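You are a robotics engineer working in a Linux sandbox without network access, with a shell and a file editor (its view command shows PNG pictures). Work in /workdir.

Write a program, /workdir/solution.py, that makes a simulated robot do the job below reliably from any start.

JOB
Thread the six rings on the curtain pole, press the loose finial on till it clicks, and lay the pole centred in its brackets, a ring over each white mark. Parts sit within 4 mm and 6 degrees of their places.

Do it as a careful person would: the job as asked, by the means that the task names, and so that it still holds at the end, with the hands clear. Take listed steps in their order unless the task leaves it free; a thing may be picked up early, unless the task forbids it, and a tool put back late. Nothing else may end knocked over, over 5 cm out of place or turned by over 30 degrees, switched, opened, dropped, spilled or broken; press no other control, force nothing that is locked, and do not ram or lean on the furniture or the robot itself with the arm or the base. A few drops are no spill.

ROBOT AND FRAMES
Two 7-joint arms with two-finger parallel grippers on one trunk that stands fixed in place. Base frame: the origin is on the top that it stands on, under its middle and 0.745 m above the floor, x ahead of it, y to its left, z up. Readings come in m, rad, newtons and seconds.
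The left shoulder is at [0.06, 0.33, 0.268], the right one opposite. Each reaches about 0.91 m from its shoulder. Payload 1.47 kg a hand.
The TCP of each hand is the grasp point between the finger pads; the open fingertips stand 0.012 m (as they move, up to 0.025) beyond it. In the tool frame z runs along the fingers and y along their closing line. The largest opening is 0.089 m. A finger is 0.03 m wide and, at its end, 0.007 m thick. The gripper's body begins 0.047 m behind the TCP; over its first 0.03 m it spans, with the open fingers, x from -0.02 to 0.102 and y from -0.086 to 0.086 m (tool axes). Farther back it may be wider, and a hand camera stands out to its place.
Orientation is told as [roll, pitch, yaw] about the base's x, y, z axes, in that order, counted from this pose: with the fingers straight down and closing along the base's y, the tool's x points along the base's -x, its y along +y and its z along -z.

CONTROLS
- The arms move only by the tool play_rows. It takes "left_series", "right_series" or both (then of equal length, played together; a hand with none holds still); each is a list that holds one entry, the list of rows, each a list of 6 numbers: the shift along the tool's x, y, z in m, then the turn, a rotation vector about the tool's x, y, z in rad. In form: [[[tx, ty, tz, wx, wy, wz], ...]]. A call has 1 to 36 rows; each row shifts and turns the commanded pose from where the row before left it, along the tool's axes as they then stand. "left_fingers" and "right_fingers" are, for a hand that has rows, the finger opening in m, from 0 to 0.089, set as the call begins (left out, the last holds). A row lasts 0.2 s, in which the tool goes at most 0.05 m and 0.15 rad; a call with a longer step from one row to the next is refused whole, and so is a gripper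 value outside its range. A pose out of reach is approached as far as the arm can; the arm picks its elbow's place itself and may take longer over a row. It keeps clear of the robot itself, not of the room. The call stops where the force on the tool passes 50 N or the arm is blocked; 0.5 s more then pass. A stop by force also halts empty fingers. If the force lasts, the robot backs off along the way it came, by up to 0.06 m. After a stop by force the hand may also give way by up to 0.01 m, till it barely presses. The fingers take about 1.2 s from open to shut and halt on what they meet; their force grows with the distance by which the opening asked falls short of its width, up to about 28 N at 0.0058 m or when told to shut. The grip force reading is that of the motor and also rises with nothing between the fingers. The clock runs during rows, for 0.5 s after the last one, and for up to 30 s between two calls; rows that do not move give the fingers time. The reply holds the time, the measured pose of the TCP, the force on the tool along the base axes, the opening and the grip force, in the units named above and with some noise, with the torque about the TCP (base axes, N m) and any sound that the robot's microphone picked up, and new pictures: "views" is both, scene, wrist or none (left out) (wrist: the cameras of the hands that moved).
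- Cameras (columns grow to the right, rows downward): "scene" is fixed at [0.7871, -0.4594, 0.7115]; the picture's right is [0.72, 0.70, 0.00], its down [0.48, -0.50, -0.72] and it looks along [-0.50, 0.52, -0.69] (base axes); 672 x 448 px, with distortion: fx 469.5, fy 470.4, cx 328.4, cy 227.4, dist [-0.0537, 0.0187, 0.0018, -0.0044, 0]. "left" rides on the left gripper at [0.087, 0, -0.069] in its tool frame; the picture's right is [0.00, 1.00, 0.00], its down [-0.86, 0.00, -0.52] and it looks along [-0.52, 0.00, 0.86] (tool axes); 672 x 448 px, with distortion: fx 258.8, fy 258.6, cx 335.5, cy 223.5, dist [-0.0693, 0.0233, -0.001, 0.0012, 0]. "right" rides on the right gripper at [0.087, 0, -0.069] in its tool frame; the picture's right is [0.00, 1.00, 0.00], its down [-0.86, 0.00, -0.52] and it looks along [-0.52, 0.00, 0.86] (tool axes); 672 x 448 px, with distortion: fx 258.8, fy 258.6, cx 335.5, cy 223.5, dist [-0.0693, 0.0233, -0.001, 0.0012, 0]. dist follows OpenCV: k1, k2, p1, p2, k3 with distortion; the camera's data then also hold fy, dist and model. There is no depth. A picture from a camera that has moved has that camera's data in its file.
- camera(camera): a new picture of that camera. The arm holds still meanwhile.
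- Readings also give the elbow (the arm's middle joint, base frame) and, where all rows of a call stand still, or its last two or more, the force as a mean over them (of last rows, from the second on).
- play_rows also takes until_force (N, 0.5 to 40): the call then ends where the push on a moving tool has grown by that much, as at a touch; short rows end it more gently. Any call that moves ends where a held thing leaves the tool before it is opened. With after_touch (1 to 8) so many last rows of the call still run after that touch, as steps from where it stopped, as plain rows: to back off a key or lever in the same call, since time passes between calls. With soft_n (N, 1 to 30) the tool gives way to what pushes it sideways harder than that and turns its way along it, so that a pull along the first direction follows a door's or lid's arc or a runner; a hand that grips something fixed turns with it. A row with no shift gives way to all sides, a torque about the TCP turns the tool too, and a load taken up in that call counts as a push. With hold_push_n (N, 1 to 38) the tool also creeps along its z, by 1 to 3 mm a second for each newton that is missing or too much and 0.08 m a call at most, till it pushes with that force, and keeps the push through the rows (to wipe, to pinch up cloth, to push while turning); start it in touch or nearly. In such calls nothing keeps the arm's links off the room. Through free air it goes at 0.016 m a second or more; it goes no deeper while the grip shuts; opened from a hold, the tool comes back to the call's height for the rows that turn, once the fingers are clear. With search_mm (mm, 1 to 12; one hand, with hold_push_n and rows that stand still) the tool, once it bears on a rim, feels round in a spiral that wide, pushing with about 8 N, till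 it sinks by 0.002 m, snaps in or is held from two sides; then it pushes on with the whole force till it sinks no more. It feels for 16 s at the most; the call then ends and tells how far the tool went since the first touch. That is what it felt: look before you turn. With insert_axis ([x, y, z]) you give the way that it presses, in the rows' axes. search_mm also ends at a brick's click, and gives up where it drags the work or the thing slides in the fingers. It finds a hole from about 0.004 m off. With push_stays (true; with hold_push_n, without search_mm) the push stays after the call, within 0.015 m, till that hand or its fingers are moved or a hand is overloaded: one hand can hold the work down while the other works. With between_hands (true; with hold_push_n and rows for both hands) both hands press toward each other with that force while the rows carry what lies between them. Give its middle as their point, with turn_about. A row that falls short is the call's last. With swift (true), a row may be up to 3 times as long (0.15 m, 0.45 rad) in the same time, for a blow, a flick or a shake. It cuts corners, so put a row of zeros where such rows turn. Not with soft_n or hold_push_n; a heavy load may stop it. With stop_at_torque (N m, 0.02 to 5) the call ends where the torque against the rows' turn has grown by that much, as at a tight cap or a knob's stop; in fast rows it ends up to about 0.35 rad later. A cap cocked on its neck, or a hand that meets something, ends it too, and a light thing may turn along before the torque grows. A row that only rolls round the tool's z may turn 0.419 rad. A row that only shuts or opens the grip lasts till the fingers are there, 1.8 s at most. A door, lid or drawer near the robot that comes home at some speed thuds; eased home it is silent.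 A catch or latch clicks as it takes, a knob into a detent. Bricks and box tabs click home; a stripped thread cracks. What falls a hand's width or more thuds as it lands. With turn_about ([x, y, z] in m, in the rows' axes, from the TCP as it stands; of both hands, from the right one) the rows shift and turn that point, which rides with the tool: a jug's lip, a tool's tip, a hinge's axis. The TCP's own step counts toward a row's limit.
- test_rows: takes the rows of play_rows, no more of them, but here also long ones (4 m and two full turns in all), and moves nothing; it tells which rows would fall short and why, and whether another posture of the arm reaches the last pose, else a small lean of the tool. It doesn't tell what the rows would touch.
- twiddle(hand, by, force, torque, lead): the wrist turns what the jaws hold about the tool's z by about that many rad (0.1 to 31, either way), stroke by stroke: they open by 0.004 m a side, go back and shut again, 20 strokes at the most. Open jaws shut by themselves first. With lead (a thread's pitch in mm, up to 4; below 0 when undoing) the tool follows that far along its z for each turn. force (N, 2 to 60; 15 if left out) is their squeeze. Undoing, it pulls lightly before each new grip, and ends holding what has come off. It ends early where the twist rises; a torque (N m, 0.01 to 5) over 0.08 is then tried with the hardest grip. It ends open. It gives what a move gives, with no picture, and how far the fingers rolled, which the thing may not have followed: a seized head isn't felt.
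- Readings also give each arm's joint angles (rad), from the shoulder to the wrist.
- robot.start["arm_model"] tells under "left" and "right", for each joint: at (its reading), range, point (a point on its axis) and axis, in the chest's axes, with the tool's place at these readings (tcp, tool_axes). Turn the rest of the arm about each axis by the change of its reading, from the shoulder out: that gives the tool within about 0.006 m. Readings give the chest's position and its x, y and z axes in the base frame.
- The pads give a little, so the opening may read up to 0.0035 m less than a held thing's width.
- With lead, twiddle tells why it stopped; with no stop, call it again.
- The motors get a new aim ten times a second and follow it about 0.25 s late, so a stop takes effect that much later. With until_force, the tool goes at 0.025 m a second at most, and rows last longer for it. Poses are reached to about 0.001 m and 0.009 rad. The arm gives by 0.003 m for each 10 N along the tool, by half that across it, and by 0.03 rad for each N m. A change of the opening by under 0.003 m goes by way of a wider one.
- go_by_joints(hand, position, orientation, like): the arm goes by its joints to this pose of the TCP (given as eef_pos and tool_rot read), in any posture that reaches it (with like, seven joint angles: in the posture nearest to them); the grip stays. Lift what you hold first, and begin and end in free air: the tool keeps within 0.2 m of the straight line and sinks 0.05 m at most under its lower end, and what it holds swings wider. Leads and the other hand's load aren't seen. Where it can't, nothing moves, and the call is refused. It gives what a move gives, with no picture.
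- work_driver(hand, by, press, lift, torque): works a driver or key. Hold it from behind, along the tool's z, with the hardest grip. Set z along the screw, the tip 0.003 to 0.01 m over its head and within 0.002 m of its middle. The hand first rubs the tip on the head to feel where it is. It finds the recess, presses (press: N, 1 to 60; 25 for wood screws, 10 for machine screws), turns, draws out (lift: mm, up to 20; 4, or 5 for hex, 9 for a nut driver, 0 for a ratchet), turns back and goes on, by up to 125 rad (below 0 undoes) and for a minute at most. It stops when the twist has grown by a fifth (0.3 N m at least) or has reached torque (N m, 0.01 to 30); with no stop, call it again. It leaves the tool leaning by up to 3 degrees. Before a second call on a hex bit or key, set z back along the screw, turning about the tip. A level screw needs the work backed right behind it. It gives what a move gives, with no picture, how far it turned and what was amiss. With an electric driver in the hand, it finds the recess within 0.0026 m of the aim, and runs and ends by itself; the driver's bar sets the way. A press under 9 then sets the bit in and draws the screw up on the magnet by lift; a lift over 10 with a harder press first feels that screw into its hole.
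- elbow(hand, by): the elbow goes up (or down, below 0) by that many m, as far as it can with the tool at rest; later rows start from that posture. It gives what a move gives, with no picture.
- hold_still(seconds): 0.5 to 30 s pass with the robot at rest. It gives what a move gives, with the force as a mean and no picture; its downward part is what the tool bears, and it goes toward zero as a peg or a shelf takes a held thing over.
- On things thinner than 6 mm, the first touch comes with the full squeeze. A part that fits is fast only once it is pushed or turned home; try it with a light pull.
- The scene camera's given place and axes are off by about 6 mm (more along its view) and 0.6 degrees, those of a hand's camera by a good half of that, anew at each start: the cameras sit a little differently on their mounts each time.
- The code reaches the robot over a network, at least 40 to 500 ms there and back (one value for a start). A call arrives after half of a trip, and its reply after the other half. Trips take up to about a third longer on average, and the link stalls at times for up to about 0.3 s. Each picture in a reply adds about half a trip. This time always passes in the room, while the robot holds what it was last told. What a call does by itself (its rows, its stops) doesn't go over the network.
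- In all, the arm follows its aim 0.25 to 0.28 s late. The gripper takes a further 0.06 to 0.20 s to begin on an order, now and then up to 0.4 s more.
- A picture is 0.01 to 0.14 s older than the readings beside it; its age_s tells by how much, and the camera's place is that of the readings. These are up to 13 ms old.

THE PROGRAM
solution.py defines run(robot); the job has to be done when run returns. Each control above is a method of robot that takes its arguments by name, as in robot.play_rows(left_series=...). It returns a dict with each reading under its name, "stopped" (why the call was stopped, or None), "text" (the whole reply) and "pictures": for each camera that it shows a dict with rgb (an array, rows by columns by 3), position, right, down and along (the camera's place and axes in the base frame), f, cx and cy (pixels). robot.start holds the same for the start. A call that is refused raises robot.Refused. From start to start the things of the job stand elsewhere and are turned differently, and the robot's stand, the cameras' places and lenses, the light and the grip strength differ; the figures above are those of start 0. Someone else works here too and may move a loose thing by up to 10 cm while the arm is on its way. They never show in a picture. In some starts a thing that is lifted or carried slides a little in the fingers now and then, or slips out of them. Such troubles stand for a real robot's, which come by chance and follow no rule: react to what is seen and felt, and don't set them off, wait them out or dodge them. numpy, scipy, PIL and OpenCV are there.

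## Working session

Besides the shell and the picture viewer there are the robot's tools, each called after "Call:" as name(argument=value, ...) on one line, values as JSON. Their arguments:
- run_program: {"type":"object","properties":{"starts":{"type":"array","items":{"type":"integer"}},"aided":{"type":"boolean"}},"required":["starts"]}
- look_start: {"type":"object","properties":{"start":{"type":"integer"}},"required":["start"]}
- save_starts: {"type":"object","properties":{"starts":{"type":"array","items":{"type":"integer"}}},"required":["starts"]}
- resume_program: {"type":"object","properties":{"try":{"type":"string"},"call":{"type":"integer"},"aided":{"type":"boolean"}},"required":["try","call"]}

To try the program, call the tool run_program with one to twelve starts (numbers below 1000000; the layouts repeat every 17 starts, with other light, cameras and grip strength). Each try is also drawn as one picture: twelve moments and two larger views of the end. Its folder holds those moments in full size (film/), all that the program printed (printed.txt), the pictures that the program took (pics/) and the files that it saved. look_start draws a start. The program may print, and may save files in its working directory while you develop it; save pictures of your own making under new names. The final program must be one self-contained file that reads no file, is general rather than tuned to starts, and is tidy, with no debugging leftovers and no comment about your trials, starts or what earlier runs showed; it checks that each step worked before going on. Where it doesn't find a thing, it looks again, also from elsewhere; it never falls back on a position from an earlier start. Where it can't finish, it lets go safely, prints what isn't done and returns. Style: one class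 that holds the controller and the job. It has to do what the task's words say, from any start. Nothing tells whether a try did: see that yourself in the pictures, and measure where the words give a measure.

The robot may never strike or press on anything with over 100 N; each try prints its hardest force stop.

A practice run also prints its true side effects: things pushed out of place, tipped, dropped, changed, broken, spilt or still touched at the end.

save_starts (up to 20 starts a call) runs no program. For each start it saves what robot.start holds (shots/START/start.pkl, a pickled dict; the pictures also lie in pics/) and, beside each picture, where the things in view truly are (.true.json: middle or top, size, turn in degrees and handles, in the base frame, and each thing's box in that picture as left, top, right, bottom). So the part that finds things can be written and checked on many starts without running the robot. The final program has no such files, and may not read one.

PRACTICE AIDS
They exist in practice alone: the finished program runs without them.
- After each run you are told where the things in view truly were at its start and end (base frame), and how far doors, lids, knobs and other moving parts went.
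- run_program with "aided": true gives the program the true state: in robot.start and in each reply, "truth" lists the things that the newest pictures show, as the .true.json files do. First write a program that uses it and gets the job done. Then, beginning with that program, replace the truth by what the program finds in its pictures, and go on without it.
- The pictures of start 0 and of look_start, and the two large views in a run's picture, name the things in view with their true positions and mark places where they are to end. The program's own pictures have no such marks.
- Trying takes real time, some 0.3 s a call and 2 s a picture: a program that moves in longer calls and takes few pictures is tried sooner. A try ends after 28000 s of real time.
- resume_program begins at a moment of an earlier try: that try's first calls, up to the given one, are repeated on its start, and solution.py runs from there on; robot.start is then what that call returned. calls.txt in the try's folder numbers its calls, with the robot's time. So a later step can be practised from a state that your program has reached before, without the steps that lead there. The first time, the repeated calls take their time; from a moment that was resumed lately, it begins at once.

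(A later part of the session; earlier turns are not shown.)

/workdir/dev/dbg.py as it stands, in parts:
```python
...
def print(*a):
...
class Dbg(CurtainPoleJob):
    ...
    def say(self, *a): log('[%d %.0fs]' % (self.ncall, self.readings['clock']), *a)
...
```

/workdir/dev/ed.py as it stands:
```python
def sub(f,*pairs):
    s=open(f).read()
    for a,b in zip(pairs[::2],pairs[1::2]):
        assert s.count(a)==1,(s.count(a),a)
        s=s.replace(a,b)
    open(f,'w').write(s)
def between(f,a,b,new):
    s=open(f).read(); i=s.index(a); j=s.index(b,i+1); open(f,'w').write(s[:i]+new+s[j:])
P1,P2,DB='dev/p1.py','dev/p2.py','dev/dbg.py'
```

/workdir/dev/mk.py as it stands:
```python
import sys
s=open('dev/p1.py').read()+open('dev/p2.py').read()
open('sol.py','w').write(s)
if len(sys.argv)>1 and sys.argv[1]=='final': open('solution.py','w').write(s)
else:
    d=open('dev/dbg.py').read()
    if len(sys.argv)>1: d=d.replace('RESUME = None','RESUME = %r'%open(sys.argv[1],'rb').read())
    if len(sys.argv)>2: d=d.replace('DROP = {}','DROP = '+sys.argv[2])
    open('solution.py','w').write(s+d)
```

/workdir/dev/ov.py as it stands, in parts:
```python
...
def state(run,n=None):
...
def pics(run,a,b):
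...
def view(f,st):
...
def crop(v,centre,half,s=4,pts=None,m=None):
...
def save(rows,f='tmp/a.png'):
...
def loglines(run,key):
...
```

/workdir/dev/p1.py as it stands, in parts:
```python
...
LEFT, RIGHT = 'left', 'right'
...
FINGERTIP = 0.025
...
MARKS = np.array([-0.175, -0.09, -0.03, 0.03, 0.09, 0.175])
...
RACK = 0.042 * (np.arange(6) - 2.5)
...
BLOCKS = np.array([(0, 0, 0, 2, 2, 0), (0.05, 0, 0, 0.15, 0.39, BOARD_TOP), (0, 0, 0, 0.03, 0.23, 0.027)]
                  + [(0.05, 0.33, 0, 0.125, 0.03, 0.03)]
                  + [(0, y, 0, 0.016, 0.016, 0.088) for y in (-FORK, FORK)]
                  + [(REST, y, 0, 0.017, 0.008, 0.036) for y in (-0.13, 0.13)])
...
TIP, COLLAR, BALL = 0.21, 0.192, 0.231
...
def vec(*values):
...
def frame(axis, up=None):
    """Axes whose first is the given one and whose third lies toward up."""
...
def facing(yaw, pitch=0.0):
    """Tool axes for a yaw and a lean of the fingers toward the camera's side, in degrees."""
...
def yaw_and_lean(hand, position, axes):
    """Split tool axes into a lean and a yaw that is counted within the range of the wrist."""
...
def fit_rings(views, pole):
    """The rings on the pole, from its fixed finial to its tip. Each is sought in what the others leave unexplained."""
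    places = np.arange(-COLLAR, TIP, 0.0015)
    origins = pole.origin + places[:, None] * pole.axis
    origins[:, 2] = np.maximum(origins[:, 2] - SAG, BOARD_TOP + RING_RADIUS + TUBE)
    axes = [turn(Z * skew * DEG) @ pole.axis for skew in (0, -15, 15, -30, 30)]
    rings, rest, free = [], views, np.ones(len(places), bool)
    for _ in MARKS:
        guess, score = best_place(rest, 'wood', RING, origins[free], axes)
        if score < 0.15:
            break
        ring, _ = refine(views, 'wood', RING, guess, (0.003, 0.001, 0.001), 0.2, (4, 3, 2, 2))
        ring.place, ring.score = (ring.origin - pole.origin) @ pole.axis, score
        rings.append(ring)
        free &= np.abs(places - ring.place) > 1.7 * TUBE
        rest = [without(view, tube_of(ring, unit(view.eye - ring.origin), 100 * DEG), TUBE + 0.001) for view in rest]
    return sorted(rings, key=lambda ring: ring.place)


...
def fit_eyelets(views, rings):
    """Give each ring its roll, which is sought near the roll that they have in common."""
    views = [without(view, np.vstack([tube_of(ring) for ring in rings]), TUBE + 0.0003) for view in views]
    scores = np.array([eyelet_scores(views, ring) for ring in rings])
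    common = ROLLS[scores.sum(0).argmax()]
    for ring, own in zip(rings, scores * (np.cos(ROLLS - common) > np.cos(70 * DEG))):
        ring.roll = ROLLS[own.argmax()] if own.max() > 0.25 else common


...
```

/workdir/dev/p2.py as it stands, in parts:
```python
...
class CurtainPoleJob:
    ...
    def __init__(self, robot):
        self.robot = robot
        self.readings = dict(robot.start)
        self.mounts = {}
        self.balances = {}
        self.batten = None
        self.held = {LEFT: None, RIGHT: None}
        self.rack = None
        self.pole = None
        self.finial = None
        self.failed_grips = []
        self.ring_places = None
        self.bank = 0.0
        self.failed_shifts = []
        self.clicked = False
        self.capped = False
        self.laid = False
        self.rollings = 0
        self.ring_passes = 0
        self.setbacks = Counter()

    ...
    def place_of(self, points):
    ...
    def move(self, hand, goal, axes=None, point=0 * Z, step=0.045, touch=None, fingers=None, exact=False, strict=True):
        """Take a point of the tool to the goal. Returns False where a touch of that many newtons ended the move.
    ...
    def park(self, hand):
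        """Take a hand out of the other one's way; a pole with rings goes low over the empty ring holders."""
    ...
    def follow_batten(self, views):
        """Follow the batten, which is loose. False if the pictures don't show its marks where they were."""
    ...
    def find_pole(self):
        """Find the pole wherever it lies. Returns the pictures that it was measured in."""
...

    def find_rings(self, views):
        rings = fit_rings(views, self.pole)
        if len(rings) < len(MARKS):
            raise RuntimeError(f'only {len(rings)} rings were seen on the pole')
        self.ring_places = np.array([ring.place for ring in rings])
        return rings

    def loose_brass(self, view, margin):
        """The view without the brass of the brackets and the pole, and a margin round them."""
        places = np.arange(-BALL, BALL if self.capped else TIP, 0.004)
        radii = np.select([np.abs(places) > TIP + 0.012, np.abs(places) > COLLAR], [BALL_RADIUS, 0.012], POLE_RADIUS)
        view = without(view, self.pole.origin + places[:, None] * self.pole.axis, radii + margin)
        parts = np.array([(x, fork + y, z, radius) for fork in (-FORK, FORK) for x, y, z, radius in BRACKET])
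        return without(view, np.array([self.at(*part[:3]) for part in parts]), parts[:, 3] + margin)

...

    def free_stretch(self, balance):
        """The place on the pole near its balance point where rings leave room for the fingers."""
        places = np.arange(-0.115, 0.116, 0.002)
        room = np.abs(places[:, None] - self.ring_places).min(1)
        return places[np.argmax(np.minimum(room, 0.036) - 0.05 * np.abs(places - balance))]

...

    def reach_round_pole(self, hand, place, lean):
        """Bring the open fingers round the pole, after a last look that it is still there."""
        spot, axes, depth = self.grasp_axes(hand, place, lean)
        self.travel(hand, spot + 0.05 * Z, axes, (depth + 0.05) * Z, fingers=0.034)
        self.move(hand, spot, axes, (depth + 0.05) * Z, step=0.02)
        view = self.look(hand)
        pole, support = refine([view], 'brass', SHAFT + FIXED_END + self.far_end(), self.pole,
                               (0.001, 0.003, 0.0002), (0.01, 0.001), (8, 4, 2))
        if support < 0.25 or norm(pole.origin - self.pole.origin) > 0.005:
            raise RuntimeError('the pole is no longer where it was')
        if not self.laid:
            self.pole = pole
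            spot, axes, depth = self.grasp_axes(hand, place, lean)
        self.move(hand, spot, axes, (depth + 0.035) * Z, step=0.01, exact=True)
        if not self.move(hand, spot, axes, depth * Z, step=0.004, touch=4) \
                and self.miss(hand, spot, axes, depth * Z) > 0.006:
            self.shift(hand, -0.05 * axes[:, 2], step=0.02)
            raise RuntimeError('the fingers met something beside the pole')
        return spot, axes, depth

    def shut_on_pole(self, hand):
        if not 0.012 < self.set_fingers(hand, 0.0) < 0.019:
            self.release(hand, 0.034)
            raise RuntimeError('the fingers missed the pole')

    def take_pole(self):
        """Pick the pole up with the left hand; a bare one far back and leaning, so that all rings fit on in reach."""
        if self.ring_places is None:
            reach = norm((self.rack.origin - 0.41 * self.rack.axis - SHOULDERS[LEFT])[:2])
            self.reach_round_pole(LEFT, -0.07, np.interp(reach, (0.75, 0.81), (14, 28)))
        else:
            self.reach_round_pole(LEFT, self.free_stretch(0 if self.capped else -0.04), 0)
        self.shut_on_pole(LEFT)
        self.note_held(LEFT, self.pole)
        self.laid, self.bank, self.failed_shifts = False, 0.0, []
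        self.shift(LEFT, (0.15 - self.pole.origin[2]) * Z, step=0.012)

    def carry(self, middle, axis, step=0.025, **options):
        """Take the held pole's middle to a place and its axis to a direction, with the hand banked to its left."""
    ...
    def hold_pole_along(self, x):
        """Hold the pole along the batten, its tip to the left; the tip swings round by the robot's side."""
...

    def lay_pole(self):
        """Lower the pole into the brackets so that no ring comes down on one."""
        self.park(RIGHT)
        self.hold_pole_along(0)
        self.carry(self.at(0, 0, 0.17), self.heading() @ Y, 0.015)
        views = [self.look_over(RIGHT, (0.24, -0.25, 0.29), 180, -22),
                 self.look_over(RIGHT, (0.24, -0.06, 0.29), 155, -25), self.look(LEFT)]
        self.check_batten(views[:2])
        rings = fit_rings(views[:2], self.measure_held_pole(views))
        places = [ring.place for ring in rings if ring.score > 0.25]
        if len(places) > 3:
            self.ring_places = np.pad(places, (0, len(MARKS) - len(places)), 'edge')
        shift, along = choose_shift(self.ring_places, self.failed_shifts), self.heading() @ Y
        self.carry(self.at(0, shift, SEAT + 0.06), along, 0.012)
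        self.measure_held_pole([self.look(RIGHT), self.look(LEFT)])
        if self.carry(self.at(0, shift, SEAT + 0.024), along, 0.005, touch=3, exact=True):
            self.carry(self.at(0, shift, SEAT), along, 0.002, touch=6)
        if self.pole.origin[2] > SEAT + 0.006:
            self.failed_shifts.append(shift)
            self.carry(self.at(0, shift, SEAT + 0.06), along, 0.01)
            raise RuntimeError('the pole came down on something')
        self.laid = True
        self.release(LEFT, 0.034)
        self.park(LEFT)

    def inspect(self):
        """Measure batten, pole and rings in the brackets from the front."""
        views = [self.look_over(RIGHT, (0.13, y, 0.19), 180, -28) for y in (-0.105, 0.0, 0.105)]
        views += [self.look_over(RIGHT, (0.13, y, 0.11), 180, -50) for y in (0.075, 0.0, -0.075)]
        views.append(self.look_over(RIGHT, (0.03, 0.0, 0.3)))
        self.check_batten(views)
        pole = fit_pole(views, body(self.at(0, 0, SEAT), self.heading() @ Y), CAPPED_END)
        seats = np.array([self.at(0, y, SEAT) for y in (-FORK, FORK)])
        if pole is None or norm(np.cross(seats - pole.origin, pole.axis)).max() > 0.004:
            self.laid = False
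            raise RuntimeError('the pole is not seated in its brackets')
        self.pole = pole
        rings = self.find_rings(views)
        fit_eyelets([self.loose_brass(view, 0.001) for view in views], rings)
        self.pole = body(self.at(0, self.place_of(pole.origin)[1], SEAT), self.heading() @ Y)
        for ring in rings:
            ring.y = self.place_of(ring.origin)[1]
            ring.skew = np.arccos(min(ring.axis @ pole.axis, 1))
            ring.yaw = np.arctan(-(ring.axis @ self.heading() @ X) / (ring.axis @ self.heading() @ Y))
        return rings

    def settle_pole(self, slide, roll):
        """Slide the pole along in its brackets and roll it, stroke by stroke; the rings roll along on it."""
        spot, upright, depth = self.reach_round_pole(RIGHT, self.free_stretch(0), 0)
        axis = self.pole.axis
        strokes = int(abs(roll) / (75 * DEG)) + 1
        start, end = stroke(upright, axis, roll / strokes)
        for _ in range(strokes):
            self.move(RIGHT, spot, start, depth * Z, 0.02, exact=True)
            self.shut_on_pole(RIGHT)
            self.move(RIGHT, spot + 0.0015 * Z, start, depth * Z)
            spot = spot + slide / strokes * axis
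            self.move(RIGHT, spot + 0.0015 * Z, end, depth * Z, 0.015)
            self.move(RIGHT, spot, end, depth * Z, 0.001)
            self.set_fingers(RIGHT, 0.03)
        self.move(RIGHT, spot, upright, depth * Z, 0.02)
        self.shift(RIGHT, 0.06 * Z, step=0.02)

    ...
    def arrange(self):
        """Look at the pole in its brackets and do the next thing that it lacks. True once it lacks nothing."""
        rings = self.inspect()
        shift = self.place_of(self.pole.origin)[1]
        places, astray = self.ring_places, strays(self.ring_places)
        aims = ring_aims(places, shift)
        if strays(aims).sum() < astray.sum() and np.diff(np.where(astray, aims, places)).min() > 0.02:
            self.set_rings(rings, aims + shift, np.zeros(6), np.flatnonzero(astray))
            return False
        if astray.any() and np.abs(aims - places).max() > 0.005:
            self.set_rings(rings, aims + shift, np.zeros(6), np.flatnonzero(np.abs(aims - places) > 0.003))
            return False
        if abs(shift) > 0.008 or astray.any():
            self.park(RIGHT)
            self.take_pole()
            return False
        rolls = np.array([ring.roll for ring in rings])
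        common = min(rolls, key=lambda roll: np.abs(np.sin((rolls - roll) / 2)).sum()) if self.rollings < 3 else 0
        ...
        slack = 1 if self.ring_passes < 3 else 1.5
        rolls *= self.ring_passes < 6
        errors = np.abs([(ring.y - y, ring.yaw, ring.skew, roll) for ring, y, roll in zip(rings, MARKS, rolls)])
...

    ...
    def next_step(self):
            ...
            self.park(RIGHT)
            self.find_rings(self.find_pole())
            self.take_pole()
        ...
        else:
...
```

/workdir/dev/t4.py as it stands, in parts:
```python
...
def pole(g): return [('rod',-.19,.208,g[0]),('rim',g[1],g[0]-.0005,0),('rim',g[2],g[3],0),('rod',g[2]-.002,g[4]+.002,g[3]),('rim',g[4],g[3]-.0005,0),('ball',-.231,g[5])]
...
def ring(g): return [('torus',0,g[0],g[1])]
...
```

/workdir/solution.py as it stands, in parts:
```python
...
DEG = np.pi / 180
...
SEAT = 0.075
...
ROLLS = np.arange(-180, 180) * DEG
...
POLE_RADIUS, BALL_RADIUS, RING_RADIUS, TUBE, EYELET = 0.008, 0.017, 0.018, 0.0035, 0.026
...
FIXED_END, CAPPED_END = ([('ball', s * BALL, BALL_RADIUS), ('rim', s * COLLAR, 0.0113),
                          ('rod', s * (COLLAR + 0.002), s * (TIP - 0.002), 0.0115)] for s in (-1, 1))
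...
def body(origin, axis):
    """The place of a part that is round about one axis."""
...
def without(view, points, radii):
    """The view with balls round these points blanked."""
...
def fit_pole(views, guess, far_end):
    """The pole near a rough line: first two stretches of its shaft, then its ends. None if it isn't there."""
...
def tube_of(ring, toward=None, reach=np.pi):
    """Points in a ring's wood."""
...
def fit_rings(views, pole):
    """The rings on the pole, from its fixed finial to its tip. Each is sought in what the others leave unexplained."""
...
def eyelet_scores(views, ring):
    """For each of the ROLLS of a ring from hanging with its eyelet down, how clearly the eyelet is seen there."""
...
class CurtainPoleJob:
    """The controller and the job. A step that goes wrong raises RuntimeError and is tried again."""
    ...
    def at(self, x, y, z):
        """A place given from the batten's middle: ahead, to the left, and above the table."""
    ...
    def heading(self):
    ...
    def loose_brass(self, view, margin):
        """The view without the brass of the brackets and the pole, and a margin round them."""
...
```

```bash
cd /workdir && python3 dev/mk.py runs/050_start121/state_169.pkl "{179:'left'}"
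```

```text
(no output)
```

Call:
resume_program(try="050_start121", call=169, aided=true)

```text
start 121: the program ran to its end; ended at 853 s after 422 calls; force stops 0; side effects: none; picture: runs/054_start121/film.png
truly, at the start (base frame, m): curtain pole middle [0.531, -0.159, 0.037], turned 180.0 degrees; curtain ring middle [0.55, 0.19, 0.034], turned 0.0 degrees; curtain ring middle [0.508, 0.19, 0.034], turned 0.0 degrees; curtain ring middle [0.466, 0.19, 0.034], turned 0.0 degrees; curtain ring middle [0.424, 0.19, 0.034], turned 0.0 degrees; curtain ring middle [0.382, 0.19, 0.034], turned 0.0 degrees; curtain ring middle [0.34, 0.19, 0.034], turned 0.0 degrees; loose finial middle [0.351, -0.498, 0.037], turned 25.0 degrees; curtain batten middle [0.395, -0.14, 0.049], turned 90.0 degrees; blue work board middle [0.445, -0.14, 0.018], turned 90.0 degrees
truly, at the end (base frame, m): curtain pole middle [0.395, -0.158, 0.075], turned 180.0 degrees; curtain ring middle [0.395, -0.315, 0.064], turned -91.0 degrees; curtain ring middle [0.392, -0.23, 0.068], turned -89.0 degrees; curtain ring middle [0.392, -0.169, 0.068], turned -89.0 degrees; curtain ring middle [0.396, -0.111, 0.064], turned -90.0 degrees; curtain ring middle [0.396, -0.05, 0.064], turned -89.0 degrees; curtain ring middle [0.396, 0.035, 0.064], turned -89.0 degrees; loose finial middle [0.396, 0.08, 0.075], turned 0.0 degrees
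Setback: the left hand lost what it held.
Done: the pole lies centred in its brackets, with a ring over each mark.
```

```bash
cd /workdir && python3 dev/mk.py runs/050_start121/state_169.pkl "{176:'left'}"
```

```text
(no output)
```

Call:
resume_program(try="050_start121", call=169, aided=true)

```text
start 121: the program ran to its end; ended at 446 s after 132 calls; force stops 0; side effects: none; picture: runs/055_start121/film.png
truly, at the start (base frame, m): curtain pole middle [0.531, -0.159, 0.037], turned 180.0 degrees; curtain ring middle [0.55, 0.19, 0.034], turned 0.0 degrees; curtain ring middle [0.508, 0.19, 0.034], turned 0.0 degrees; curtain ring middle [0.466, 0.19, 0.034], turned 0.0 degrees; curtain ring middle [0.424, 0.19, 0.034], turned 0.0 degrees; curtain ring middle [0.382, 0.19, 0.034], turned 0.0 degrees; curtain ring middle [0.34, 0.19, 0.034], turned 0.0 degrees; loose finial middle [0.351, -0.498, 0.037], turned 25.0 degrees; curtain batten middle [0.395, -0.14, 0.049], turned 90.0 degrees; blue work board middle [0.445, -0.14, 0.018], turned 90.0 degrees
truly, at the end (base frame, m): curtain pole middle [0.48, -0.075, 0.03], turned -124.0 degrees; curtain ring middle [0.512, -0.095, 0.024], turned -29.0 degrees; curtain ring middle [0.464, -0.067, 0.027], turned 1.0 degrees; curtain ring middle [0.384, -0.024, 0.05], turned -44.0 degrees; curtain ring middle [0.365, -0.009, 0.038], turned 0.0 degrees; curtain ring middle [0.333, 0.013, 0.041], turned -13.0 degrees; curtain ring middle [0.31, 0.025, 0.044], turned -29.0 degrees; loose finial middle [0.274, 0.043, 0.055], turned 62.0 degrees
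Setback: the left hand lost what it held.
Setback: the fingers met something beside the pole.
Setback: the fingers met something beside the pole.
Setback: the fingers met something beside the pole.
Setback: the fingers met something beside the pole.
Setback: the fingers met something beside the pole.
Not done: laying the pole in its brackets, centring the pole and its rings.
```

```bash
cd /workdir && cp tmp/solution_051.py solution.py; for r in runs/054_* runs/055_*; do grep -v "   off \|shut right\|follow" $r/log.txt | cut -c1-170 | head -24; done
```

```text
[179 275s] TEST DROP left
[179 280s] lay [  0.2  -1.  170.6] rings [-34.4   7.6  49.6  91.6 133.6 175.6] [-34.4   7.6  49.6  91.6 133.6 175.6]
Setback: the left hand lost what it held.
[193 299s] pole [89.9 -5.3 25.9] err [-0.5 -0.4 -0.1] tilt 89.8/90 yaw 95.5/-175.0
[201 312s] round ('left', np.float64(-0.0009999999999999037), 0)
[202 314s]     shut left 15.4
[214 328s]  held pole tip moved [-4.1 -0.5 -2.1] err [-0.5 -0.3  0.8] tilt 90.8/90 yaw 90.6/-179.0
[217 331s]  held pole tip moved [2.2 1.  1. ] err [0.2 0.6 0.6] tilt 89.7/89 yaw 89.6/177.0
[225 348s] lay [-0.4 31.5 75.8] rings [-48.9  35.4  40.9  55.1 178.4 198.6] [-59.3  20.3  49.2  59.2 190.6 190.6]
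[240 362s] inspect [ 394.6 -139.9   -0.7] shift 30.4 err [ 0.6 -0.5  0. ] tilt 90.0/90 yaw 90.0/180.0
    y [-27.9  50.5  77.4  89.1 217.5 237.3] skew [10.7  2.1 13.7 25.4 10.4 11.1] roll [-56. -57. -57. -33. -28. -58.] sc [78, 66, 65, 65, 62, 49]
    T [-29.1  49.9  75.9  88.9 216.9 236.9] yaw [-100.0, -92.0, -77.0, -65.0, -101.0, -80.0] tilt [58, 30, 42, 38, 30, 60]
[346 518s] inspect [ 394.8 -139.7   -0.5] shift 30.6 err [ 0.8 -0.2 -0. ] tilt 90.0/90 yaw 90.0/-180.0
    y [-136.6  -58.5   -0.3   59.8  164.1  206.2] skew [1.2 1.2 0.1 1.4 2.  1. ] roll [-61. -61. -61. -58. -28. -77.] sc [70, 74, 85, 79, 59, 69]
    T [-136.3  -59.3   -0.3   59.7  162.7  205.7] yaw [-91.0, -91.0, -90.0, -89.0, -89.0, -90.0] tilt [60, 30, 34, 60, 30, 79]
[359 539s] round ('left', np.float64(0.06700000000000016), 0)
[360 540s]     shut left 15.5
[370 552s]  held pole tip moved [-0.6 -0.   3.7] err [-0.7 -0.5  0.8] tilt 88.3/88 yaw 89.6/171.0
[373 555s]  held pole tip moved [-0.4 -0.3  0.4] err [ 0.1 -0.1  1.4] tilt 90.2/90 yaw 90.1/-180.0
[381 571s] lay [ 0.4 -1.1 75.9] rings [-167.1  -89.1  -30.8   29.2  133.5  175.7] [-167.4  -90.3  -31.1   29.7  131.8  175.5]
[396 586s] inspect [ 395.1 -139.9   -1. ] shift -2.0 err [-1. -1.  0.] tilt 90.0/90 yaw 89.9/180.0
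    y [-168.8  -91.1  -32.4   27.5  131.3  174.1] skew [0.6 0.2 0.9 1.5 0.7 0.8] roll [-57. -58. -58. -59. -58. -81.] sc [57, 73, 72, 78, 75, 63]
    T [-168.1  -91.1  -33.1   26.9  130.9  172.9] yaw [-91.0, -91.0, -90.0, -89.0, -89.0, -90.0] tilt [60, 30, 34, 60, 30, 79]
[404 600s] round ('right', np.float64(0.06700000000000016), 0)
[176 270s] TEST DROP left
[176 275s] lay [ -1.2  53.3 204.1] rings [-34.4   7.6  49.6  91.6 133.6 175.6] [-34.4   7.6  49.6  91.6 133.6 175.6]
Setback: the left hand lost what it held.
[185 288s] MOVED curtain batten [0.395, -0.14, 0.049] [0.396, -0.14, 0.049] 90.0
[190 294s] pole [68.2 74.4 32.1] err [-0.6 -0.1  0.1] tilt 84.1/84 yaw 150.2/-124.0
[199 308s]    touch left [ 0.7 -1.2  8.4] [0.2, 0.2, 1.6] [0.0, 0.01, -0.02]
Setback: the fingers met something beside the pole.
[213 325s] pole [68.4 74.3 32.3] err [-0.5 -0.2  0.4] tilt 84.1/84 yaw 150.2/-124.0
[222 339s]    touch left [ 0.5 -0.3  8. ] [-0.6, -1.0, 0.1] [-0.04, -0.01, 0.02]
Setback: the fingers met something beside the pole.
[236 357s] pole [68.4 74.3 32.6] err [-0.4 -0.2  0.6] tilt 84.1/84 yaw 150.2/-124.0
[245 371s]    touch left [ 0.5 -1.   8. ] [-0.8, 1.0, 0.4] [0.0, 0.01, 0.02]
Setback: the fingers met something beside the pole.
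[259 388s] pole [68.1 74.4 32.5] err [-0.7 -0.1  0.5] tilt 84.2/84 yaw 150.2/-124.0
[268 402s]    touch left [ 1.  -1.3  7.7] [0.3, 0.4, 0.4] [0.02, -0.02, 0.0]
Setback: the fingers met something beside the pole.
[282 420s] pole [68.3 74.4 32.5] err [-0.5 -0.1  0.6] tilt 84.1/84 yaw 150.2/-124.0
[291 434s]    touch left [-1.  -1.9  8.1] [0.2, -0.3, 0.1] [-0.02, -0.02, -0.03]
Setback: the fingers met something beside the pole.
Not done: laying the pole in its brackets, centring the pole and its rings.
```

```bash
cd /workdir && grep -v "   off \|shut right\|follow" runs/054_start121/log.txt | cut -c1-170 | tail -12; python3 dev/mk.py && cp tmp/solution_051.py solution.py && cat > dev/t67.py <<'EOF'
import sys; sys.path.insert(0,'dev')
from ov import *
run='054_start121'; rows=[]
for n,l in loglines(run,'inspect'):
    st=state(run,n-1); job=CurtainPoleJob(SimpleNamespace(start={})); vars(job).update(st)
    V=[view(f,st) for f in pics(run,0,n)[-7:]]; job.follow_batten(V)
    job.pole=fit_pole(V, body(job.at(0, 0, SEAT), job.heading() @ Y), CAPPED_END); rings=fit_rings(V,job.pole)
    W=[job.loose_brass(v,.001) for v in V]; W=[without(v, np.vstack([tube_of(r) for r in rings]), TUBE + 0.0003) for v in W]
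    S=np.array([eyelet_scores(W,r) for r in rings]); print(n,[(int(round(ROLLS[s.argmax()]/DEG)),round(float(s.max()),2)) for s in S])
save([[crop(v,job.at(0,-.06,.07),np.array([110,60]),3) for v in (V[0],V[5])],[crop(v,job.at(0,-.06,.07),np.array([110,60]),3) for v in (V[1],V[6])]])
EOF
python3 dev/t67.py
```

```text
    y [-166.8  -89.4  -30.7   28.8  132.8  175.3] skew [1.8 2.  0.5 1.2 0.6 0.5] roll [ -7.  -7.  -7.  -1.  20. -19.] sc [59, 79, 80, 84, 76, 63]
    T [-166.4  -89.4  -31.4   28.6  132.6  174.6] yaw [-90.0, -90.0, -90.0, -90.0, -90.0, -90.0] tilt [8, 86, 91, 1, 20, 21]
[526 769s] inspect [ 394.7 -139.7   -0.6] shift -0.1 err [-0.3 -0.8  0. ] tilt 90.0/90 yaw 90.0/180.0
    y [-175.9  -89.7  -28.9   28.7   91.5  175.3] skew [1.4 2.2 0.8 1.  1.5 1.8] roll [-3.  1.  1.  0.  4.  1.] sc [61, 77, 79, 84, 79, 64]
    T [-175.3  -90.3  -29.3   28.7   90.7  174.7] yaw [-91.0, -89.0, -89.0, -90.0, -89.0, -89.0] tilt [4, 89, 96, 1, 3, 0]
[556 808s] inspect [ 394.8 -139.8   -0. ] shift -0.1 err [-0.2 -0.8  0. ] tilt 90.0/90 yaw 90.0/180.0
    y [-175.8  -89.6  -29.    28.9   90.2  175.2] skew [3.  2.1 1.6 1.  0.8 1.1] roll [-4. -2. -2. -1. -2.  0.] sc [61, 79, 79, 83, 80, 65]
    T [-175.2  -90.2  -29.2   28.8   89.8  174.8] yaw [-91.0, -89.0, -89.0, -90.0, -89.0, -89.0] tilt [4, 89, 96, 1, 3, 0]
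[585 845s] inspect [ 394.7 -139.6   -0.1] shift -0.3 err [-0.3 -0.9  0. ] tilt 90.0/90 yaw 90.0/180.0
    y [-175.8  -89.8  -29.    28.7   90.1  175.2] skew [0.7 2.2 0.9 0.7 0.8 1.4] roll [ 0.  0.  0.  0. -2.  1.] sc [62, 80, 79, 84, 80, 65]
    T [-175.4  -90.4  -29.4   28.6   89.6  174.6] yaw [-91.0, -89.0, -89.0, -90.0, -89.0, -89.0] tilt [1, 89, 96, 1, 4, 0]
Done: the pole lies centred in its brackets, with a ring over each mark.
240 [(-55, 1.56), (31, 0.34), (43, 0.46), (-33, 1.09), (-27, 0.8), (-98, 0.37)]
346 [(-61, 0.38), (30, 0.43), (-61, 0.36), (-58, 1.34), (-27, 1.24), (-77, 0.66)]
396 [(-58, 1.06), (31, 0.72), (132, 0.31), (-58, 1.19), (172, 0.18), (-80, 0.66)]
439 [(-7, 1.19), (123, 0.16), (141, 0.34), (-1, 1.46), (21, 0.49), (-19, 0.72)]
526 [(-2, 1.11), (89, 0.42), (95, 0.5), (0, 1.52), (4, 1.56), (1, 1.19)]
556 [(-4, 1.28), (88, 0.61), (94, 0.48), (-1, 1.39), (-2, 1.63), (1, 1.27)]
585 [(0, 1.2), (88, 0.54), (94, 0.54), (-1, 1.34), (-2, 1.65), (1, 1.35)]
```

View /workdir/tmp/a.png

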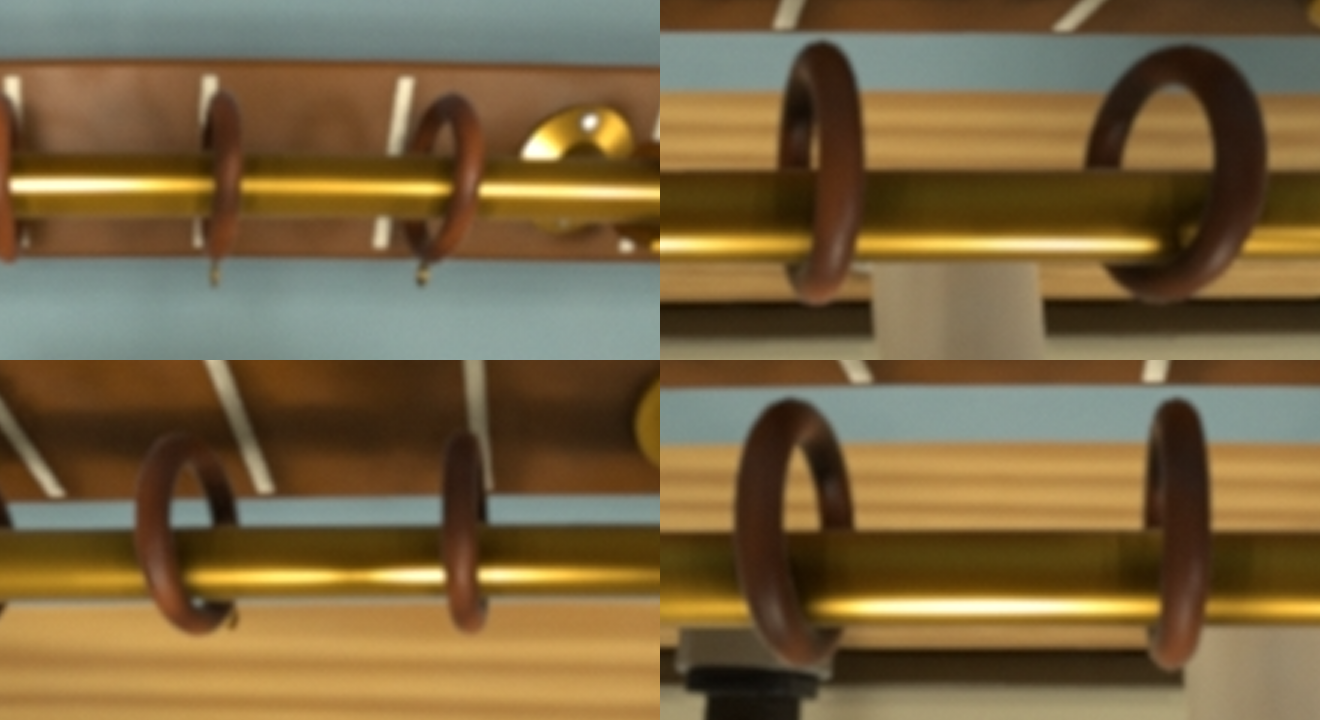

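```bash
cd /workdir && python3 - <<'EOF'
import sys; sys.path.insert(0,'dev')
from ed import *
sub(P1,'''which is sought near the roll that they have in common."""''','''which is sought first near the roll that they have in common."""''',
'''    for ring, own in zip(rings, scores * (np.cos(ROLLS - common) > np.cos(70 * DEG))):
        ring.roll = ROLLS[own.argmax()] if own.max() > 0.25 else common
''','''    for ring, own in zip(rings, scores):
        near = own * (np.cos(ROLLS - common) > np.cos(70 * DEG))
        ring.roll = ROLLS[near.argmax()] if near.max() > 0.25 else ROLLS[own.argmax()] if own.max() > 0.35 else common
''',"    places = np.arange(-COLLAR, TIP, 0.0015)","    places = np.arange(-TIP, TIP, 0.0015)")
between(P2,'    def find_rings','    def loose_brass','''    def note_rings(self, places):
        """Keep the places of the rings on the pole. Hidden ones are taken to be beside the outermost that is seen."""
        self.ring_places = np.sort(places + [max(places, key=abs)] * (len(MARKS) - len(places)))

    def find_rings(self, views, least):
        rings = fit_rings(views, self.pole)
        if len(rings) < least:
            raise RuntimeError('not all rings were seen on the pole')
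        self.note_rings([ring.place for ring in rings])
        return rings

''')
between(P2,'    def free_stretch','    def reach_round_pole','''    def free_stretch(self, hand, balance):
        """The place on the pole near its balance point where the rings and what it lies on leave the fingers room."""
        def merit(place):
            depth = self.grasp_axes(hand, place, 0)[2]
            return (min(np.abs(place - self.ring_places).min(), 0.036) - 0.05 * abs(place - balance)
                    - 0.3 * depth - 10 * max(depth - 0.02, 0)
                    - 0.01 * sum(abs(place - other) < 0.025 for other in self.failed_places))

        return max(np.arange(-0.115, 0.116, 0.002), key=merit)

    def top_under(self, points):
        """The height of what lies under these points."""
        under = np.abs(self.place_of(points)[:, None, :2] - BLOCKS[:, :2]) < BLOCKS[:, 3:5] + 0.002
        return BLOCKS[under.all(-1).any(0), 5].max()

    def grasp_axes(self, hand, place, lean):
        """The place on the pole, tool axes across it with the camera toward its fixed finial, and the grip's depth."""
        spot = self.pole.origin + place * self.pole.axis
        axes = frame(self.pole.axis) @ facing(0, lean)
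        if self.capped and abs(yaw_and_lean(hand, spot, axes)[2] - np.pi) > 150 * DEG:
            axes = frame(-self.pole.axis) @ facing(0, lean)
        top = self.top_under(spot + [(x, y, 0) for x in (-0.015, 0, 0.015) for y in (-0.024, 0, 0.024)] @ axes.T)
        room = (spot[2] - top - 0.002) / np.cos(lean * DEG) - 0.015 * np.tan(lean * DEG)
        return spot, axes, max(0.0155 if lean else 0.008, FINGERTIP - room)

''')
sub(P2,'''        self.move(hand, spot, axes, (depth + 0.035) * Z, step=0.01, exact=True)
''','''        self.failed_places.append(place)
        self.move(hand, spot, axes, (depth + 0.035) * Z, step=0.01, exact=True)
''','''            raise RuntimeError('the fingers missed the pole')
''','''            raise RuntimeError('the fingers missed the pole')
        self.failed_places = []
''','''        self.failed_shifts = []
''','''        self.failed_places = []
        self.failed_shifts = []
''',"self.free_stretch(0 if self.capped else -0.04)","self.free_stretch(LEFT, 0 if self.capped else -0.04)","self.free_stretch(0), 0)","self.free_stretch(RIGHT, 0), 0)",
'''        if len(places) > 3:
            self.ring_places = np.pad(places, (0, len(MARKS) - len(places)), 'edge')
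''','''        if len(places) > 3:
            self.note_rings(places)
        for end in (1, -1):
            if (end * self.ring_places > 0.12).sum() > 3:
                self.gather_rings(end)
                return
''','''    def lay_pole(self):
''','''    def gather_rings(self, end):
        """Raise one end of the pole, so that the rings that crowd there slide down to the hand."""
        self.park(RIGHT)
        for height, slope in ((0.2, 0), (0.245, 0.8), (0.21, 0)):
            self.carry(self.at(0.07, 0, height), self.heading() @ vec(0, 1, slope * end), 0.01)
        grip = -self.held[LEFT].origin @ self.held[LEFT].axis
        self.ring_places = np.sort(grip + end * (0.03 + RACK / 4 - RACK[0] / 4))

    def lay_pole(self):
''',"        rings = self.find_rings(views)\n","        rings = self.find_rings(views, len(MARKS))\n","self.find_rings(self.find_pole())","self.find_rings(self.find_pole(), 2)","self.ring_passes < 6","self.ring_passes < 8")
sub(P2,"        self.ring_places = np.sort(grip + end * (0.03 + RACK / 4 - RACK[0] / 4))","        self.ring_places = np.sort(grip + end * np.linspace(0.02, 0.07, len(MARKS)))",
"        top = self.top_under(spot + [(x, y, 0) for x in (-0.015, 0, 0.015) for y in (-0.024, 0, 0.024)] @ axes.T)","        top = self.top_under(spot + FOOTPRINT @ axes.T)")
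sub(P1,"PALM = ","FOOTPRINT = np.array([(x, y, 0) for x in (-0.015, 0, 0.015) for y in (-0.024, 0, 0.024)])\nPALM = ")
EOF
ls runs/055_start121 | grep state; awk 'length>120' dev/p1.py dev/p2.py
python3 dev/mk.py runs/055_start121/state_176.pkl
sed -n 170,184p runs/055_start121/calls.txt
```

```text
state_169.pkl
state_181.pkl
state_204.pkl
state_227.pkl
state_250.pkl
state_273.pkl
170 259.8 s play_rows
171 261.4 s play_rows
172 262.4 s elbow
173 264.7 s play_rows
174 267.2 s play_rows
175 269.6 s play_rows
176 271.1 s play_rows
177 272.8 s play_rows
178 275.3 s play_rows
179 276.4 s play_rows
180 277.7 s play_rows
181 279.6 s play_rows
182 281.5 s play_rows
183 283.6 s play_rows
184 284.7 s play_rowsTraceback (most recent call last):
  File "/workdir/dev/mk.py", line 7, in <module>
    if len(sys.argv)>1: d=d.replace('RESUME = None','RESUME = %r'%open(sys.argv[1],'rb').read())
                                                                  ~~~~^^^^^^^^^^^^^^^^^^
FileNotFoundError: [Errno 2] No such file or directory: 'runs/055_start121/state_176.pkl'
```

```bash
cd /workdir && python3 - <<'EOF'
import sys; sys.path.insert(0,'dev')
from ed import *
sub(P2,"        if len(places) > 3:\n","        if len(places) > 3 or any(np.abs(self.ring_places - place).min() > 0.01 for place in places):\n")
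EOF
cat > dev/e22.py <<'EOF'
def experiment(job):
    job.park(RIGHT); job.hold_pole_along(0); old = job.ring_places
    job.gather_rings(-1); job.ring_places = old; job.say('crowded')
    job.run()
EOF
python3 dev/ex.py runs/050_start121/state_169.pkl dev/e22.py
```

```text
(no output)
```

Call:
resume_program(try="050_start121", call=169, aided=true)

```text
start 121: the program ran to its end; ended at 476 s after 153 calls; force stops 0; side effects: none; picture: runs/056_start121/film.png
truly, at the start (base frame, m): curtain pole middle [0.531, -0.159, 0.037], turned 180.0 degrees; curtain ring middle [0.55, 0.19, 0.034], turned 0.0 degrees; curtain ring middle [0.508, 0.19, 0.034], turned 0.0 degrees; curtain ring middle [0.466, 0.19, 0.034], turned 0.0 degrees; curtain ring middle [0.424, 0.19, 0.034], turned 0.0 degrees; curtain ring middle [0.382, 0.19, 0.034], turned 0.0 degrees; curtain ring middle [0.34, 0.19, 0.034], turned 0.0 degrees; loose finial middle [0.351, -0.498, 0.037], turned 25.0 degrees; curtain batten middle [0.395, -0.14, 0.049], turned 90.0 degrees; blue work board middle [0.445, -0.14, 0.018], turned 90.0 degrees
truly, at the end (base frame, m): curtain pole middle [0.394, -0.193, 0.075], turned 0.0 degrees; curtain ring middle [0.395, -0.221, 0.071], turned -98.0 degrees; curtain ring middle [0.393, -0.213, 0.072], turned -98.0 degrees; curtain ring middle [0.393, -0.206, 0.071], turned -98.0 degrees; curtain ring middle [0.393, -0.199, 0.071], turned -98.0 degrees; curtain ring middle [0.394, -0.192, 0.071], turned -98.0 degrees; curtain ring middle [0.394, 0.042, 0.072], turned -90.0 degrees; loose finial middle [0.394, 0.046, 0.075], turned 0.0 degrees
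Setback: not all rings were seen on the pole.
Setback: not all rings were seen on the pole.
Setback: not all rings were seen on the pole.
Setback: not all rings were seen on the pole.
Setback: not all rings were seen on the pole.
Not done: centring the pole and its rings.
```

```bash
cd /workdir && python3 dev/mk.py runs/055_start121/state_181.pkl
```

```text
(no output)
```

Call:
resume_program(try="055_start121", call=183, aided=true)

```text
start 121: the program ran to its end; ended at 1184 s after 633 calls; force stops 0; side effects: none; picture: runs/057_start121/film.png
truly, at the start (base frame, m): curtain pole middle [0.531, -0.159, 0.037], turned 180.0 degrees; curtain ring middle [0.55, 0.19, 0.034], turned 0.0 degrees; curtain ring middle [0.508, 0.19, 0.034], turned 0.0 degrees; curtain ring middle [0.466, 0.19, 0.034], turned 0.0 degrees; curtain ring middle [0.424, 0.19, 0.034], turned 0.0 degrees; curtain ring middle [0.382, 0.19, 0.034], turned 0.0 degrees; curtain ring middle [0.34, 0.19, 0.034], turned 0.0 degrees; loose finial middle [0.351, -0.498, 0.037], turned 25.0 degrees; curtain batten middle [0.395, -0.14, 0.049], turned 90.0 degrees; blue work board middle [0.445, -0.14, 0.018], turned 90.0 degrees
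truly, at the end (base frame, m): curtain pole middle [0.395, -0.157, 0.075], turned 0.0 degrees; curtain ring middle [0.391, -0.314, 0.067], turned -91.0 degrees; curtain ring middle [0.394, -0.229, 0.064], turned -89.0 degrees; curtain ring middle [0.394, -0.17, 0.064], turned -88.0 degrees; curtain ring middle [0.393, -0.108, 0.064], turned -89.0 degrees; curtain ring middle [0.395, -0.05, 0.064], turned -90.0 degrees; curtain ring middle [0.396, 0.034, 0.064], turned -90.0 degrees; loose finial middle [0.394, 0.081, 0.075], turned 0.0 degrees
Done: the pole lies centred in its brackets, with a ring over each mark.
```

```bash
cd /workdir && cp tmp/solution_051.py solution.py; for r in runs/056_* runs/057_*; do echo $r; grep -v "   off \|shut right\|follow" $r/log.txt | cut -c1-170 | head -48; done
```

```text
runs/056_start121
[180 284s] crowded
[190 295s]  held pole tip moved [ 4.7  0.4 -5.5] err [ 0.8 -0.5  0.7] tilt 89.9/90 yaw 89.8/0.0
[195 311s] lay [ 70.   -0.2 211.7] rings [-34.4   7.6  49.6  91.6 133.6 175.6] [-44.8 -34.8 -24.8 -14.8  -4.8   5.2]
[205 323s]  held pole tip moved [ 2.   0.1 -2.2] err [ 0.2 -0.6  0.6] tilt 90.5/90 yaw 89.8/-1.0
[208 326s]  held pole tip moved [-0.8 -0.  -0.6] err [-0.2 -0.1  1.5] tilt 90.4/90 yaw 89.8/0.0
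[217 345s] lay [  0.1 -33.6  76.3] rings [-44.8 -34.8 -24.8 -14.8  -4.8   5.2] [-44.8 -34.8 -24.8 -14.8  -4.8   5.2]
Setback: not all rings were seen on the pole.
Setback: not all rings were seen on the pole.
Setback: not all rings were seen on the pole.
Setback: not all rings were seen on the pole.
Setback: not all rings were seen on the pole.
Not done: centring the pole and its rings.
runs/057_start121
[185 288s] MOVED curtain batten [0.395, -0.14, 0.049] [0.396, -0.14, 0.049] 90.0
[190 294s] pole [68.  74.6 32.4] err [-0.8  0.1  0.4] tilt 84.2/84 yaw 150.2/-124.0
[198 307s] round ('left', np.float64(0.033000000000000126), 0)
[199 309s]     shut left 15.5
[212 325s]  held pole tip moved [-0.4 -1.3  0.6] err [0.  0.3 1. ] tilt 90.1/90 yaw 89.7/180.0
[215 329s]  held pole tip moved [-0.3 -0.2  0. ] err [ 0.1 -0.6  1.3] tilt 90.2/90 yaw 90.1/-180.0
[223 345s] lay [-0.8 24.6 76. ] rings [-58.4  -4.   90.8 111.  151.1 177.9] [-74.6 -15.1  90.2 111.3 150.6 178.3]
[225 347s] MOVED curtain batten [0.396, -0.14, 0.049] [0.395, -0.14, 0.049] 90.0
[238 359s] inspect [ 395.2 -139.7   -1.1] shift 23.6 err [ 0.2 -0.1 -0. ] tilt 90.0/90 yaw 89.9/180.0
    y [-50.6  10.4 115.7 135.6 176.  203.3] skew [ 1.   3.3  8.3 10.  17.5  2.5] roll [ 60. -58. 117. 150. 152.   7.] sc [76, 83, 61, 74, 64, 67]
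    T [-51.3   9.7 115.7 135.7 176.7 202.7] yaw [-90.0, -87.0, -98.0, -80.0, -73.0, -89.0] tilt [60, 60, 120, 114, 98, 105]
[343 511s] inspect [ 395.2 -139.7   -0.6] shift 23.7 err [0.2 0.  0. ] tilt 90.0/90 yaw 90.0/180.0
    y [-137.6  -65.9   -6.    53.7  163.3  197.7] skew [0.9 0.2 0.6 1.4 1.4 2.2] roll [  60.  -59.  129. -116. -108.  -96.] sc [69, 82, 84, 76, 59, 69]
    T [-137.3  -66.3   -6.3   53.7  161.7  197.7] yaw [-90.0, -91.0, -90.0, -88.0, -90.0, -89.0] tilt [60, 60, 131, 120, 107, 95]
[356 532s] round ('left', np.float64(0.06700000000000016), 0)
[357 534s]     shut left 15.0
[367 545s]  held pole tip moved [-0.1  0.4  6.3] err [0.2 0.5 0.5] tilt 87.4/87 yaw 89.9/178.0
[370 548s]  held pole tip moved [ 0.2 -0.5  0.5] err [ 0.5 -0.8  1.5] tilt 90.1/90 yaw 89.7/180.0
[378 564s] lay [ 0.4 32.  75.8] rings [-161.3  -89.7  -29.7   30.   139.6  174. ] [-161.   -90.   -31.    29.9  137.3  171.6]
[393 579s] inspect [ 395.2 -139.7   -0.7] shift 31.5 err [-0.8 -0.2  0. ] tilt 90.0/90 yaw 90.0/180.0
    y [-129.4  -58.     2.    61.3  170.5  205.4] skew [1.5 0.8 0.8 2.  1.2 1.4] roll [  60.  -59.  -58. -115. -107.  -96.] sc [71, 79, 86, 79, 60, 69]
    T [-129.3  -58.3    1.7   60.7  169.7  204.7] yaw [-90.0, -91.0, -90.0, -88.0, -90.0, -89.0] tilt [60, 60, 130, 120, 107, 96]
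[438 640s] inspect [ 395.1 -139.7   -1. ] shift 31.8 err [-0.9  0.1  0. ] tilt 90.0/90 yaw 89.9/180.0
    y [-137.6  -58.3    1.8   61.3  164.2  205.1] skew [0.8 0.3 0.4 2.  2.9 1.6] roll [  60.  -59.  -61. -118.    5.  -64.] sc [70, 79, 87, 79, 57, 69]
    T [-137.3  -58.3    1.7   60.7  162.7  204.7] yaw [-91.0, -91.0, -90.0, -88.0, -90.0, -89.0] tilt [60, 60, 130, 120, 112, 96]
[451 661s] round ('left', np.float64(0.06700000000000016), 0)
[452 663s]     shut left 15.3
[462 674s]  held pole tip moved [0.3 0.4 0.2] err [0.1 0.2 0.3] tilt 90.3/90 yaw 89.8/180.0
[465 677s]  held pole tip moved [-0.4  0.   0.3] err [ 0.5 -0.2  1.1] tilt 90.0/90 yaw 89.8/180.0
[474 694s] lay [ 0.5 -0.3 76.2] rings [-169.3  -90.1  -29.9   29.6  132.4  173.3] [-169.1  -90.1  -29.9   30.9  131.8  172.2]
[476 696s] MOVED curtain batten [0.395, -0.14, 0.049] [0.396, -0.14, 0.049] 90.0
[489 709s] inspect [ 395.4 -139.6   -2.1] shift -1.4 err [-0.6 -1.   0. ] tilt 90.0/90 yaw 89.9/180.0
    y [-170.4  -91.3  -31.    28.6  130.7  173.2] skew [1.6 1.6 0.3 1.9 0.3 1.7] roll [ 129.  138.  129. -121.  129.  145.] sc [54, 76, 79, 77, 73, 65]
    T [-170.4  -91.4  -31.4   28.6  129.6  172.6] yaw [-91.0, -91.0, -90.0, -88.0, -90.0, -90.0] tilt [60, 60, 130, 120, 112, 98]
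[497 723s] round ('right', np.float64(0.06700000000000016), 0)
[535 789s] MOVED curtain batten [0.396, -0.14, 0.049] [0.395, -0.14, 0.049] 90.0
[548 801s] inspect [ 395.  -139.4   -0.6] shift 0.1 err [-1.  -0.3 -0. ] tilt 90.0/90 yaw 90.0/180.0
    y [-169.1  -89.9  -29.6   30.9  131.7  174.7] skew [3.  2.1 0.6 1.7 1.3 0.7] roll [-66. 170.  -1. 101. 117. 116.] sc [59, 75, 79, 77, 76, 63]
    T [-168.6  -89.6  -29.6   30.4  131.4  173.4] yaw [-90.0, -90.0, -90.0, -89.0, -90.0, -90.0] tilt [68, 171, 1, 96, 118, 119]
[558 818s] round ('right', np.float64(0.06700000000000016), 0)
[603 888s] inspect [ 394.7 -139.2    1.5] shift -0.1 err [-0.3 -1.3  0. ] tilt 90.0/90 yaw 90.1/0.0
    y [-169.   -89.7  -29.3   31.6  132.   174.6] skew [1.2 1.5 0.8 2.2 0.5 1.7] roll [ 179.   59. -109.   -1.    1.    2.] sc [58, 80, 82, 82, 74, 59]
    T [-168.8  -89.8  -29.8   31.2  131.2  173.2] yaw [-90.0, -90.0, -90.0, -89.0, -90.0, -90.0] tilt [180, 60, 109, 1, 0, 1]
[677 994s] inspect [ 394.7 -139.3    0.7] shift 0.4 err [-0.3 -0.9  0. ] tilt 90.0/90 yaw 90.0/0.0
    y [-175.2  -90.   -30.1   31.6   90.3  174.7] skew [0.4 2.  1.5 1.7 0.6 1.3] roll [148.  30. -42.   0.   1.   2.] sc [60, 75, 82, 82, 80, 59]
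    T [-174.7  -89.7  -30.7   31.3   89.3  173.3] yaw [-91.0, -89.0, -89.0, -89.0, -90.0, -90.0] tilt [150, 29, 76, 1, 0, 1]
[735 1075s] inspect [ 394.6 -139.3    0.8] shift 0.4 err [-0.4 -0.9  0. ] tilt 90.0/90 yaw 90.0/0.0
    y [-176.1  -89.8  -29.6   31.6   90.2  174.7] skew [3.3 2.  1.4 1.8 0.5 2.1] roll [  1.   0. -46.  -1.   1.   3.] sc [61, 78, 81, 82, 81, 59]
```

```bash
cd /workdir && python3 dev/mk.py && cp tmp/solution_051.py solution.py && ls runs/056_start121 | grep state; cat > dev/t68.py <<'EOF'
import sys; sys.path.insert(0,'dev')
from ov import *
run='056_start121'; st=state(run); job=CurtainPoleJob(SimpleNamespace(start={})); vars(job).update(st)
V=[view(f,st) for f in pics(run,0,9999)[-7:]]; job.follow_batten(V)
job.pole=fit_pole(V, body(job.at(0, 0, SEAT), job.heading() @ Y), CAPPED_END); rings=fit_rings(V,job.pole)
print([(round(job.place_of(r.origin)[1]*1e3,1),round(float(r.score),2),round(np.degrees(np.arctan2(r.axis[0],r.axis[1])))) for r in rings],'true -81 -73 -66 -59 -52 182')
pts=np.vstack([tube_of(r) for r in rings])
save([[crop(v,job.at(0,-.066,.07),np.array([55,50]),4) for v in (V[0],V[1],V[5])],[crop(v,job.at(0,-.066,.07),np.array([55,50]),4,pts,'wood') for v in (V[0],V[1],V[5])],[crop(v,job.at(0,.18,.07),np.array([55,50]),4) for v in (V[2],V[3],V[6])]])
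EOF
python3 dev/t68.py
```

```text
state_180.pkl
state_195.pkl
state_217.pkl
state_237.pkl
state_258.pkl
state_278.pkl
state_298.pkl
[(np.float64(-80.2), 0.34, 7), (np.float64(-73.0), 0.41, 7), (np.float64(-66.2), 0.34, 3), (np.float64(-59.2), 0.25, -7), (np.float64(-52.0), 0.45, 9)] true -81 -73 -66 -59 -52 182
```

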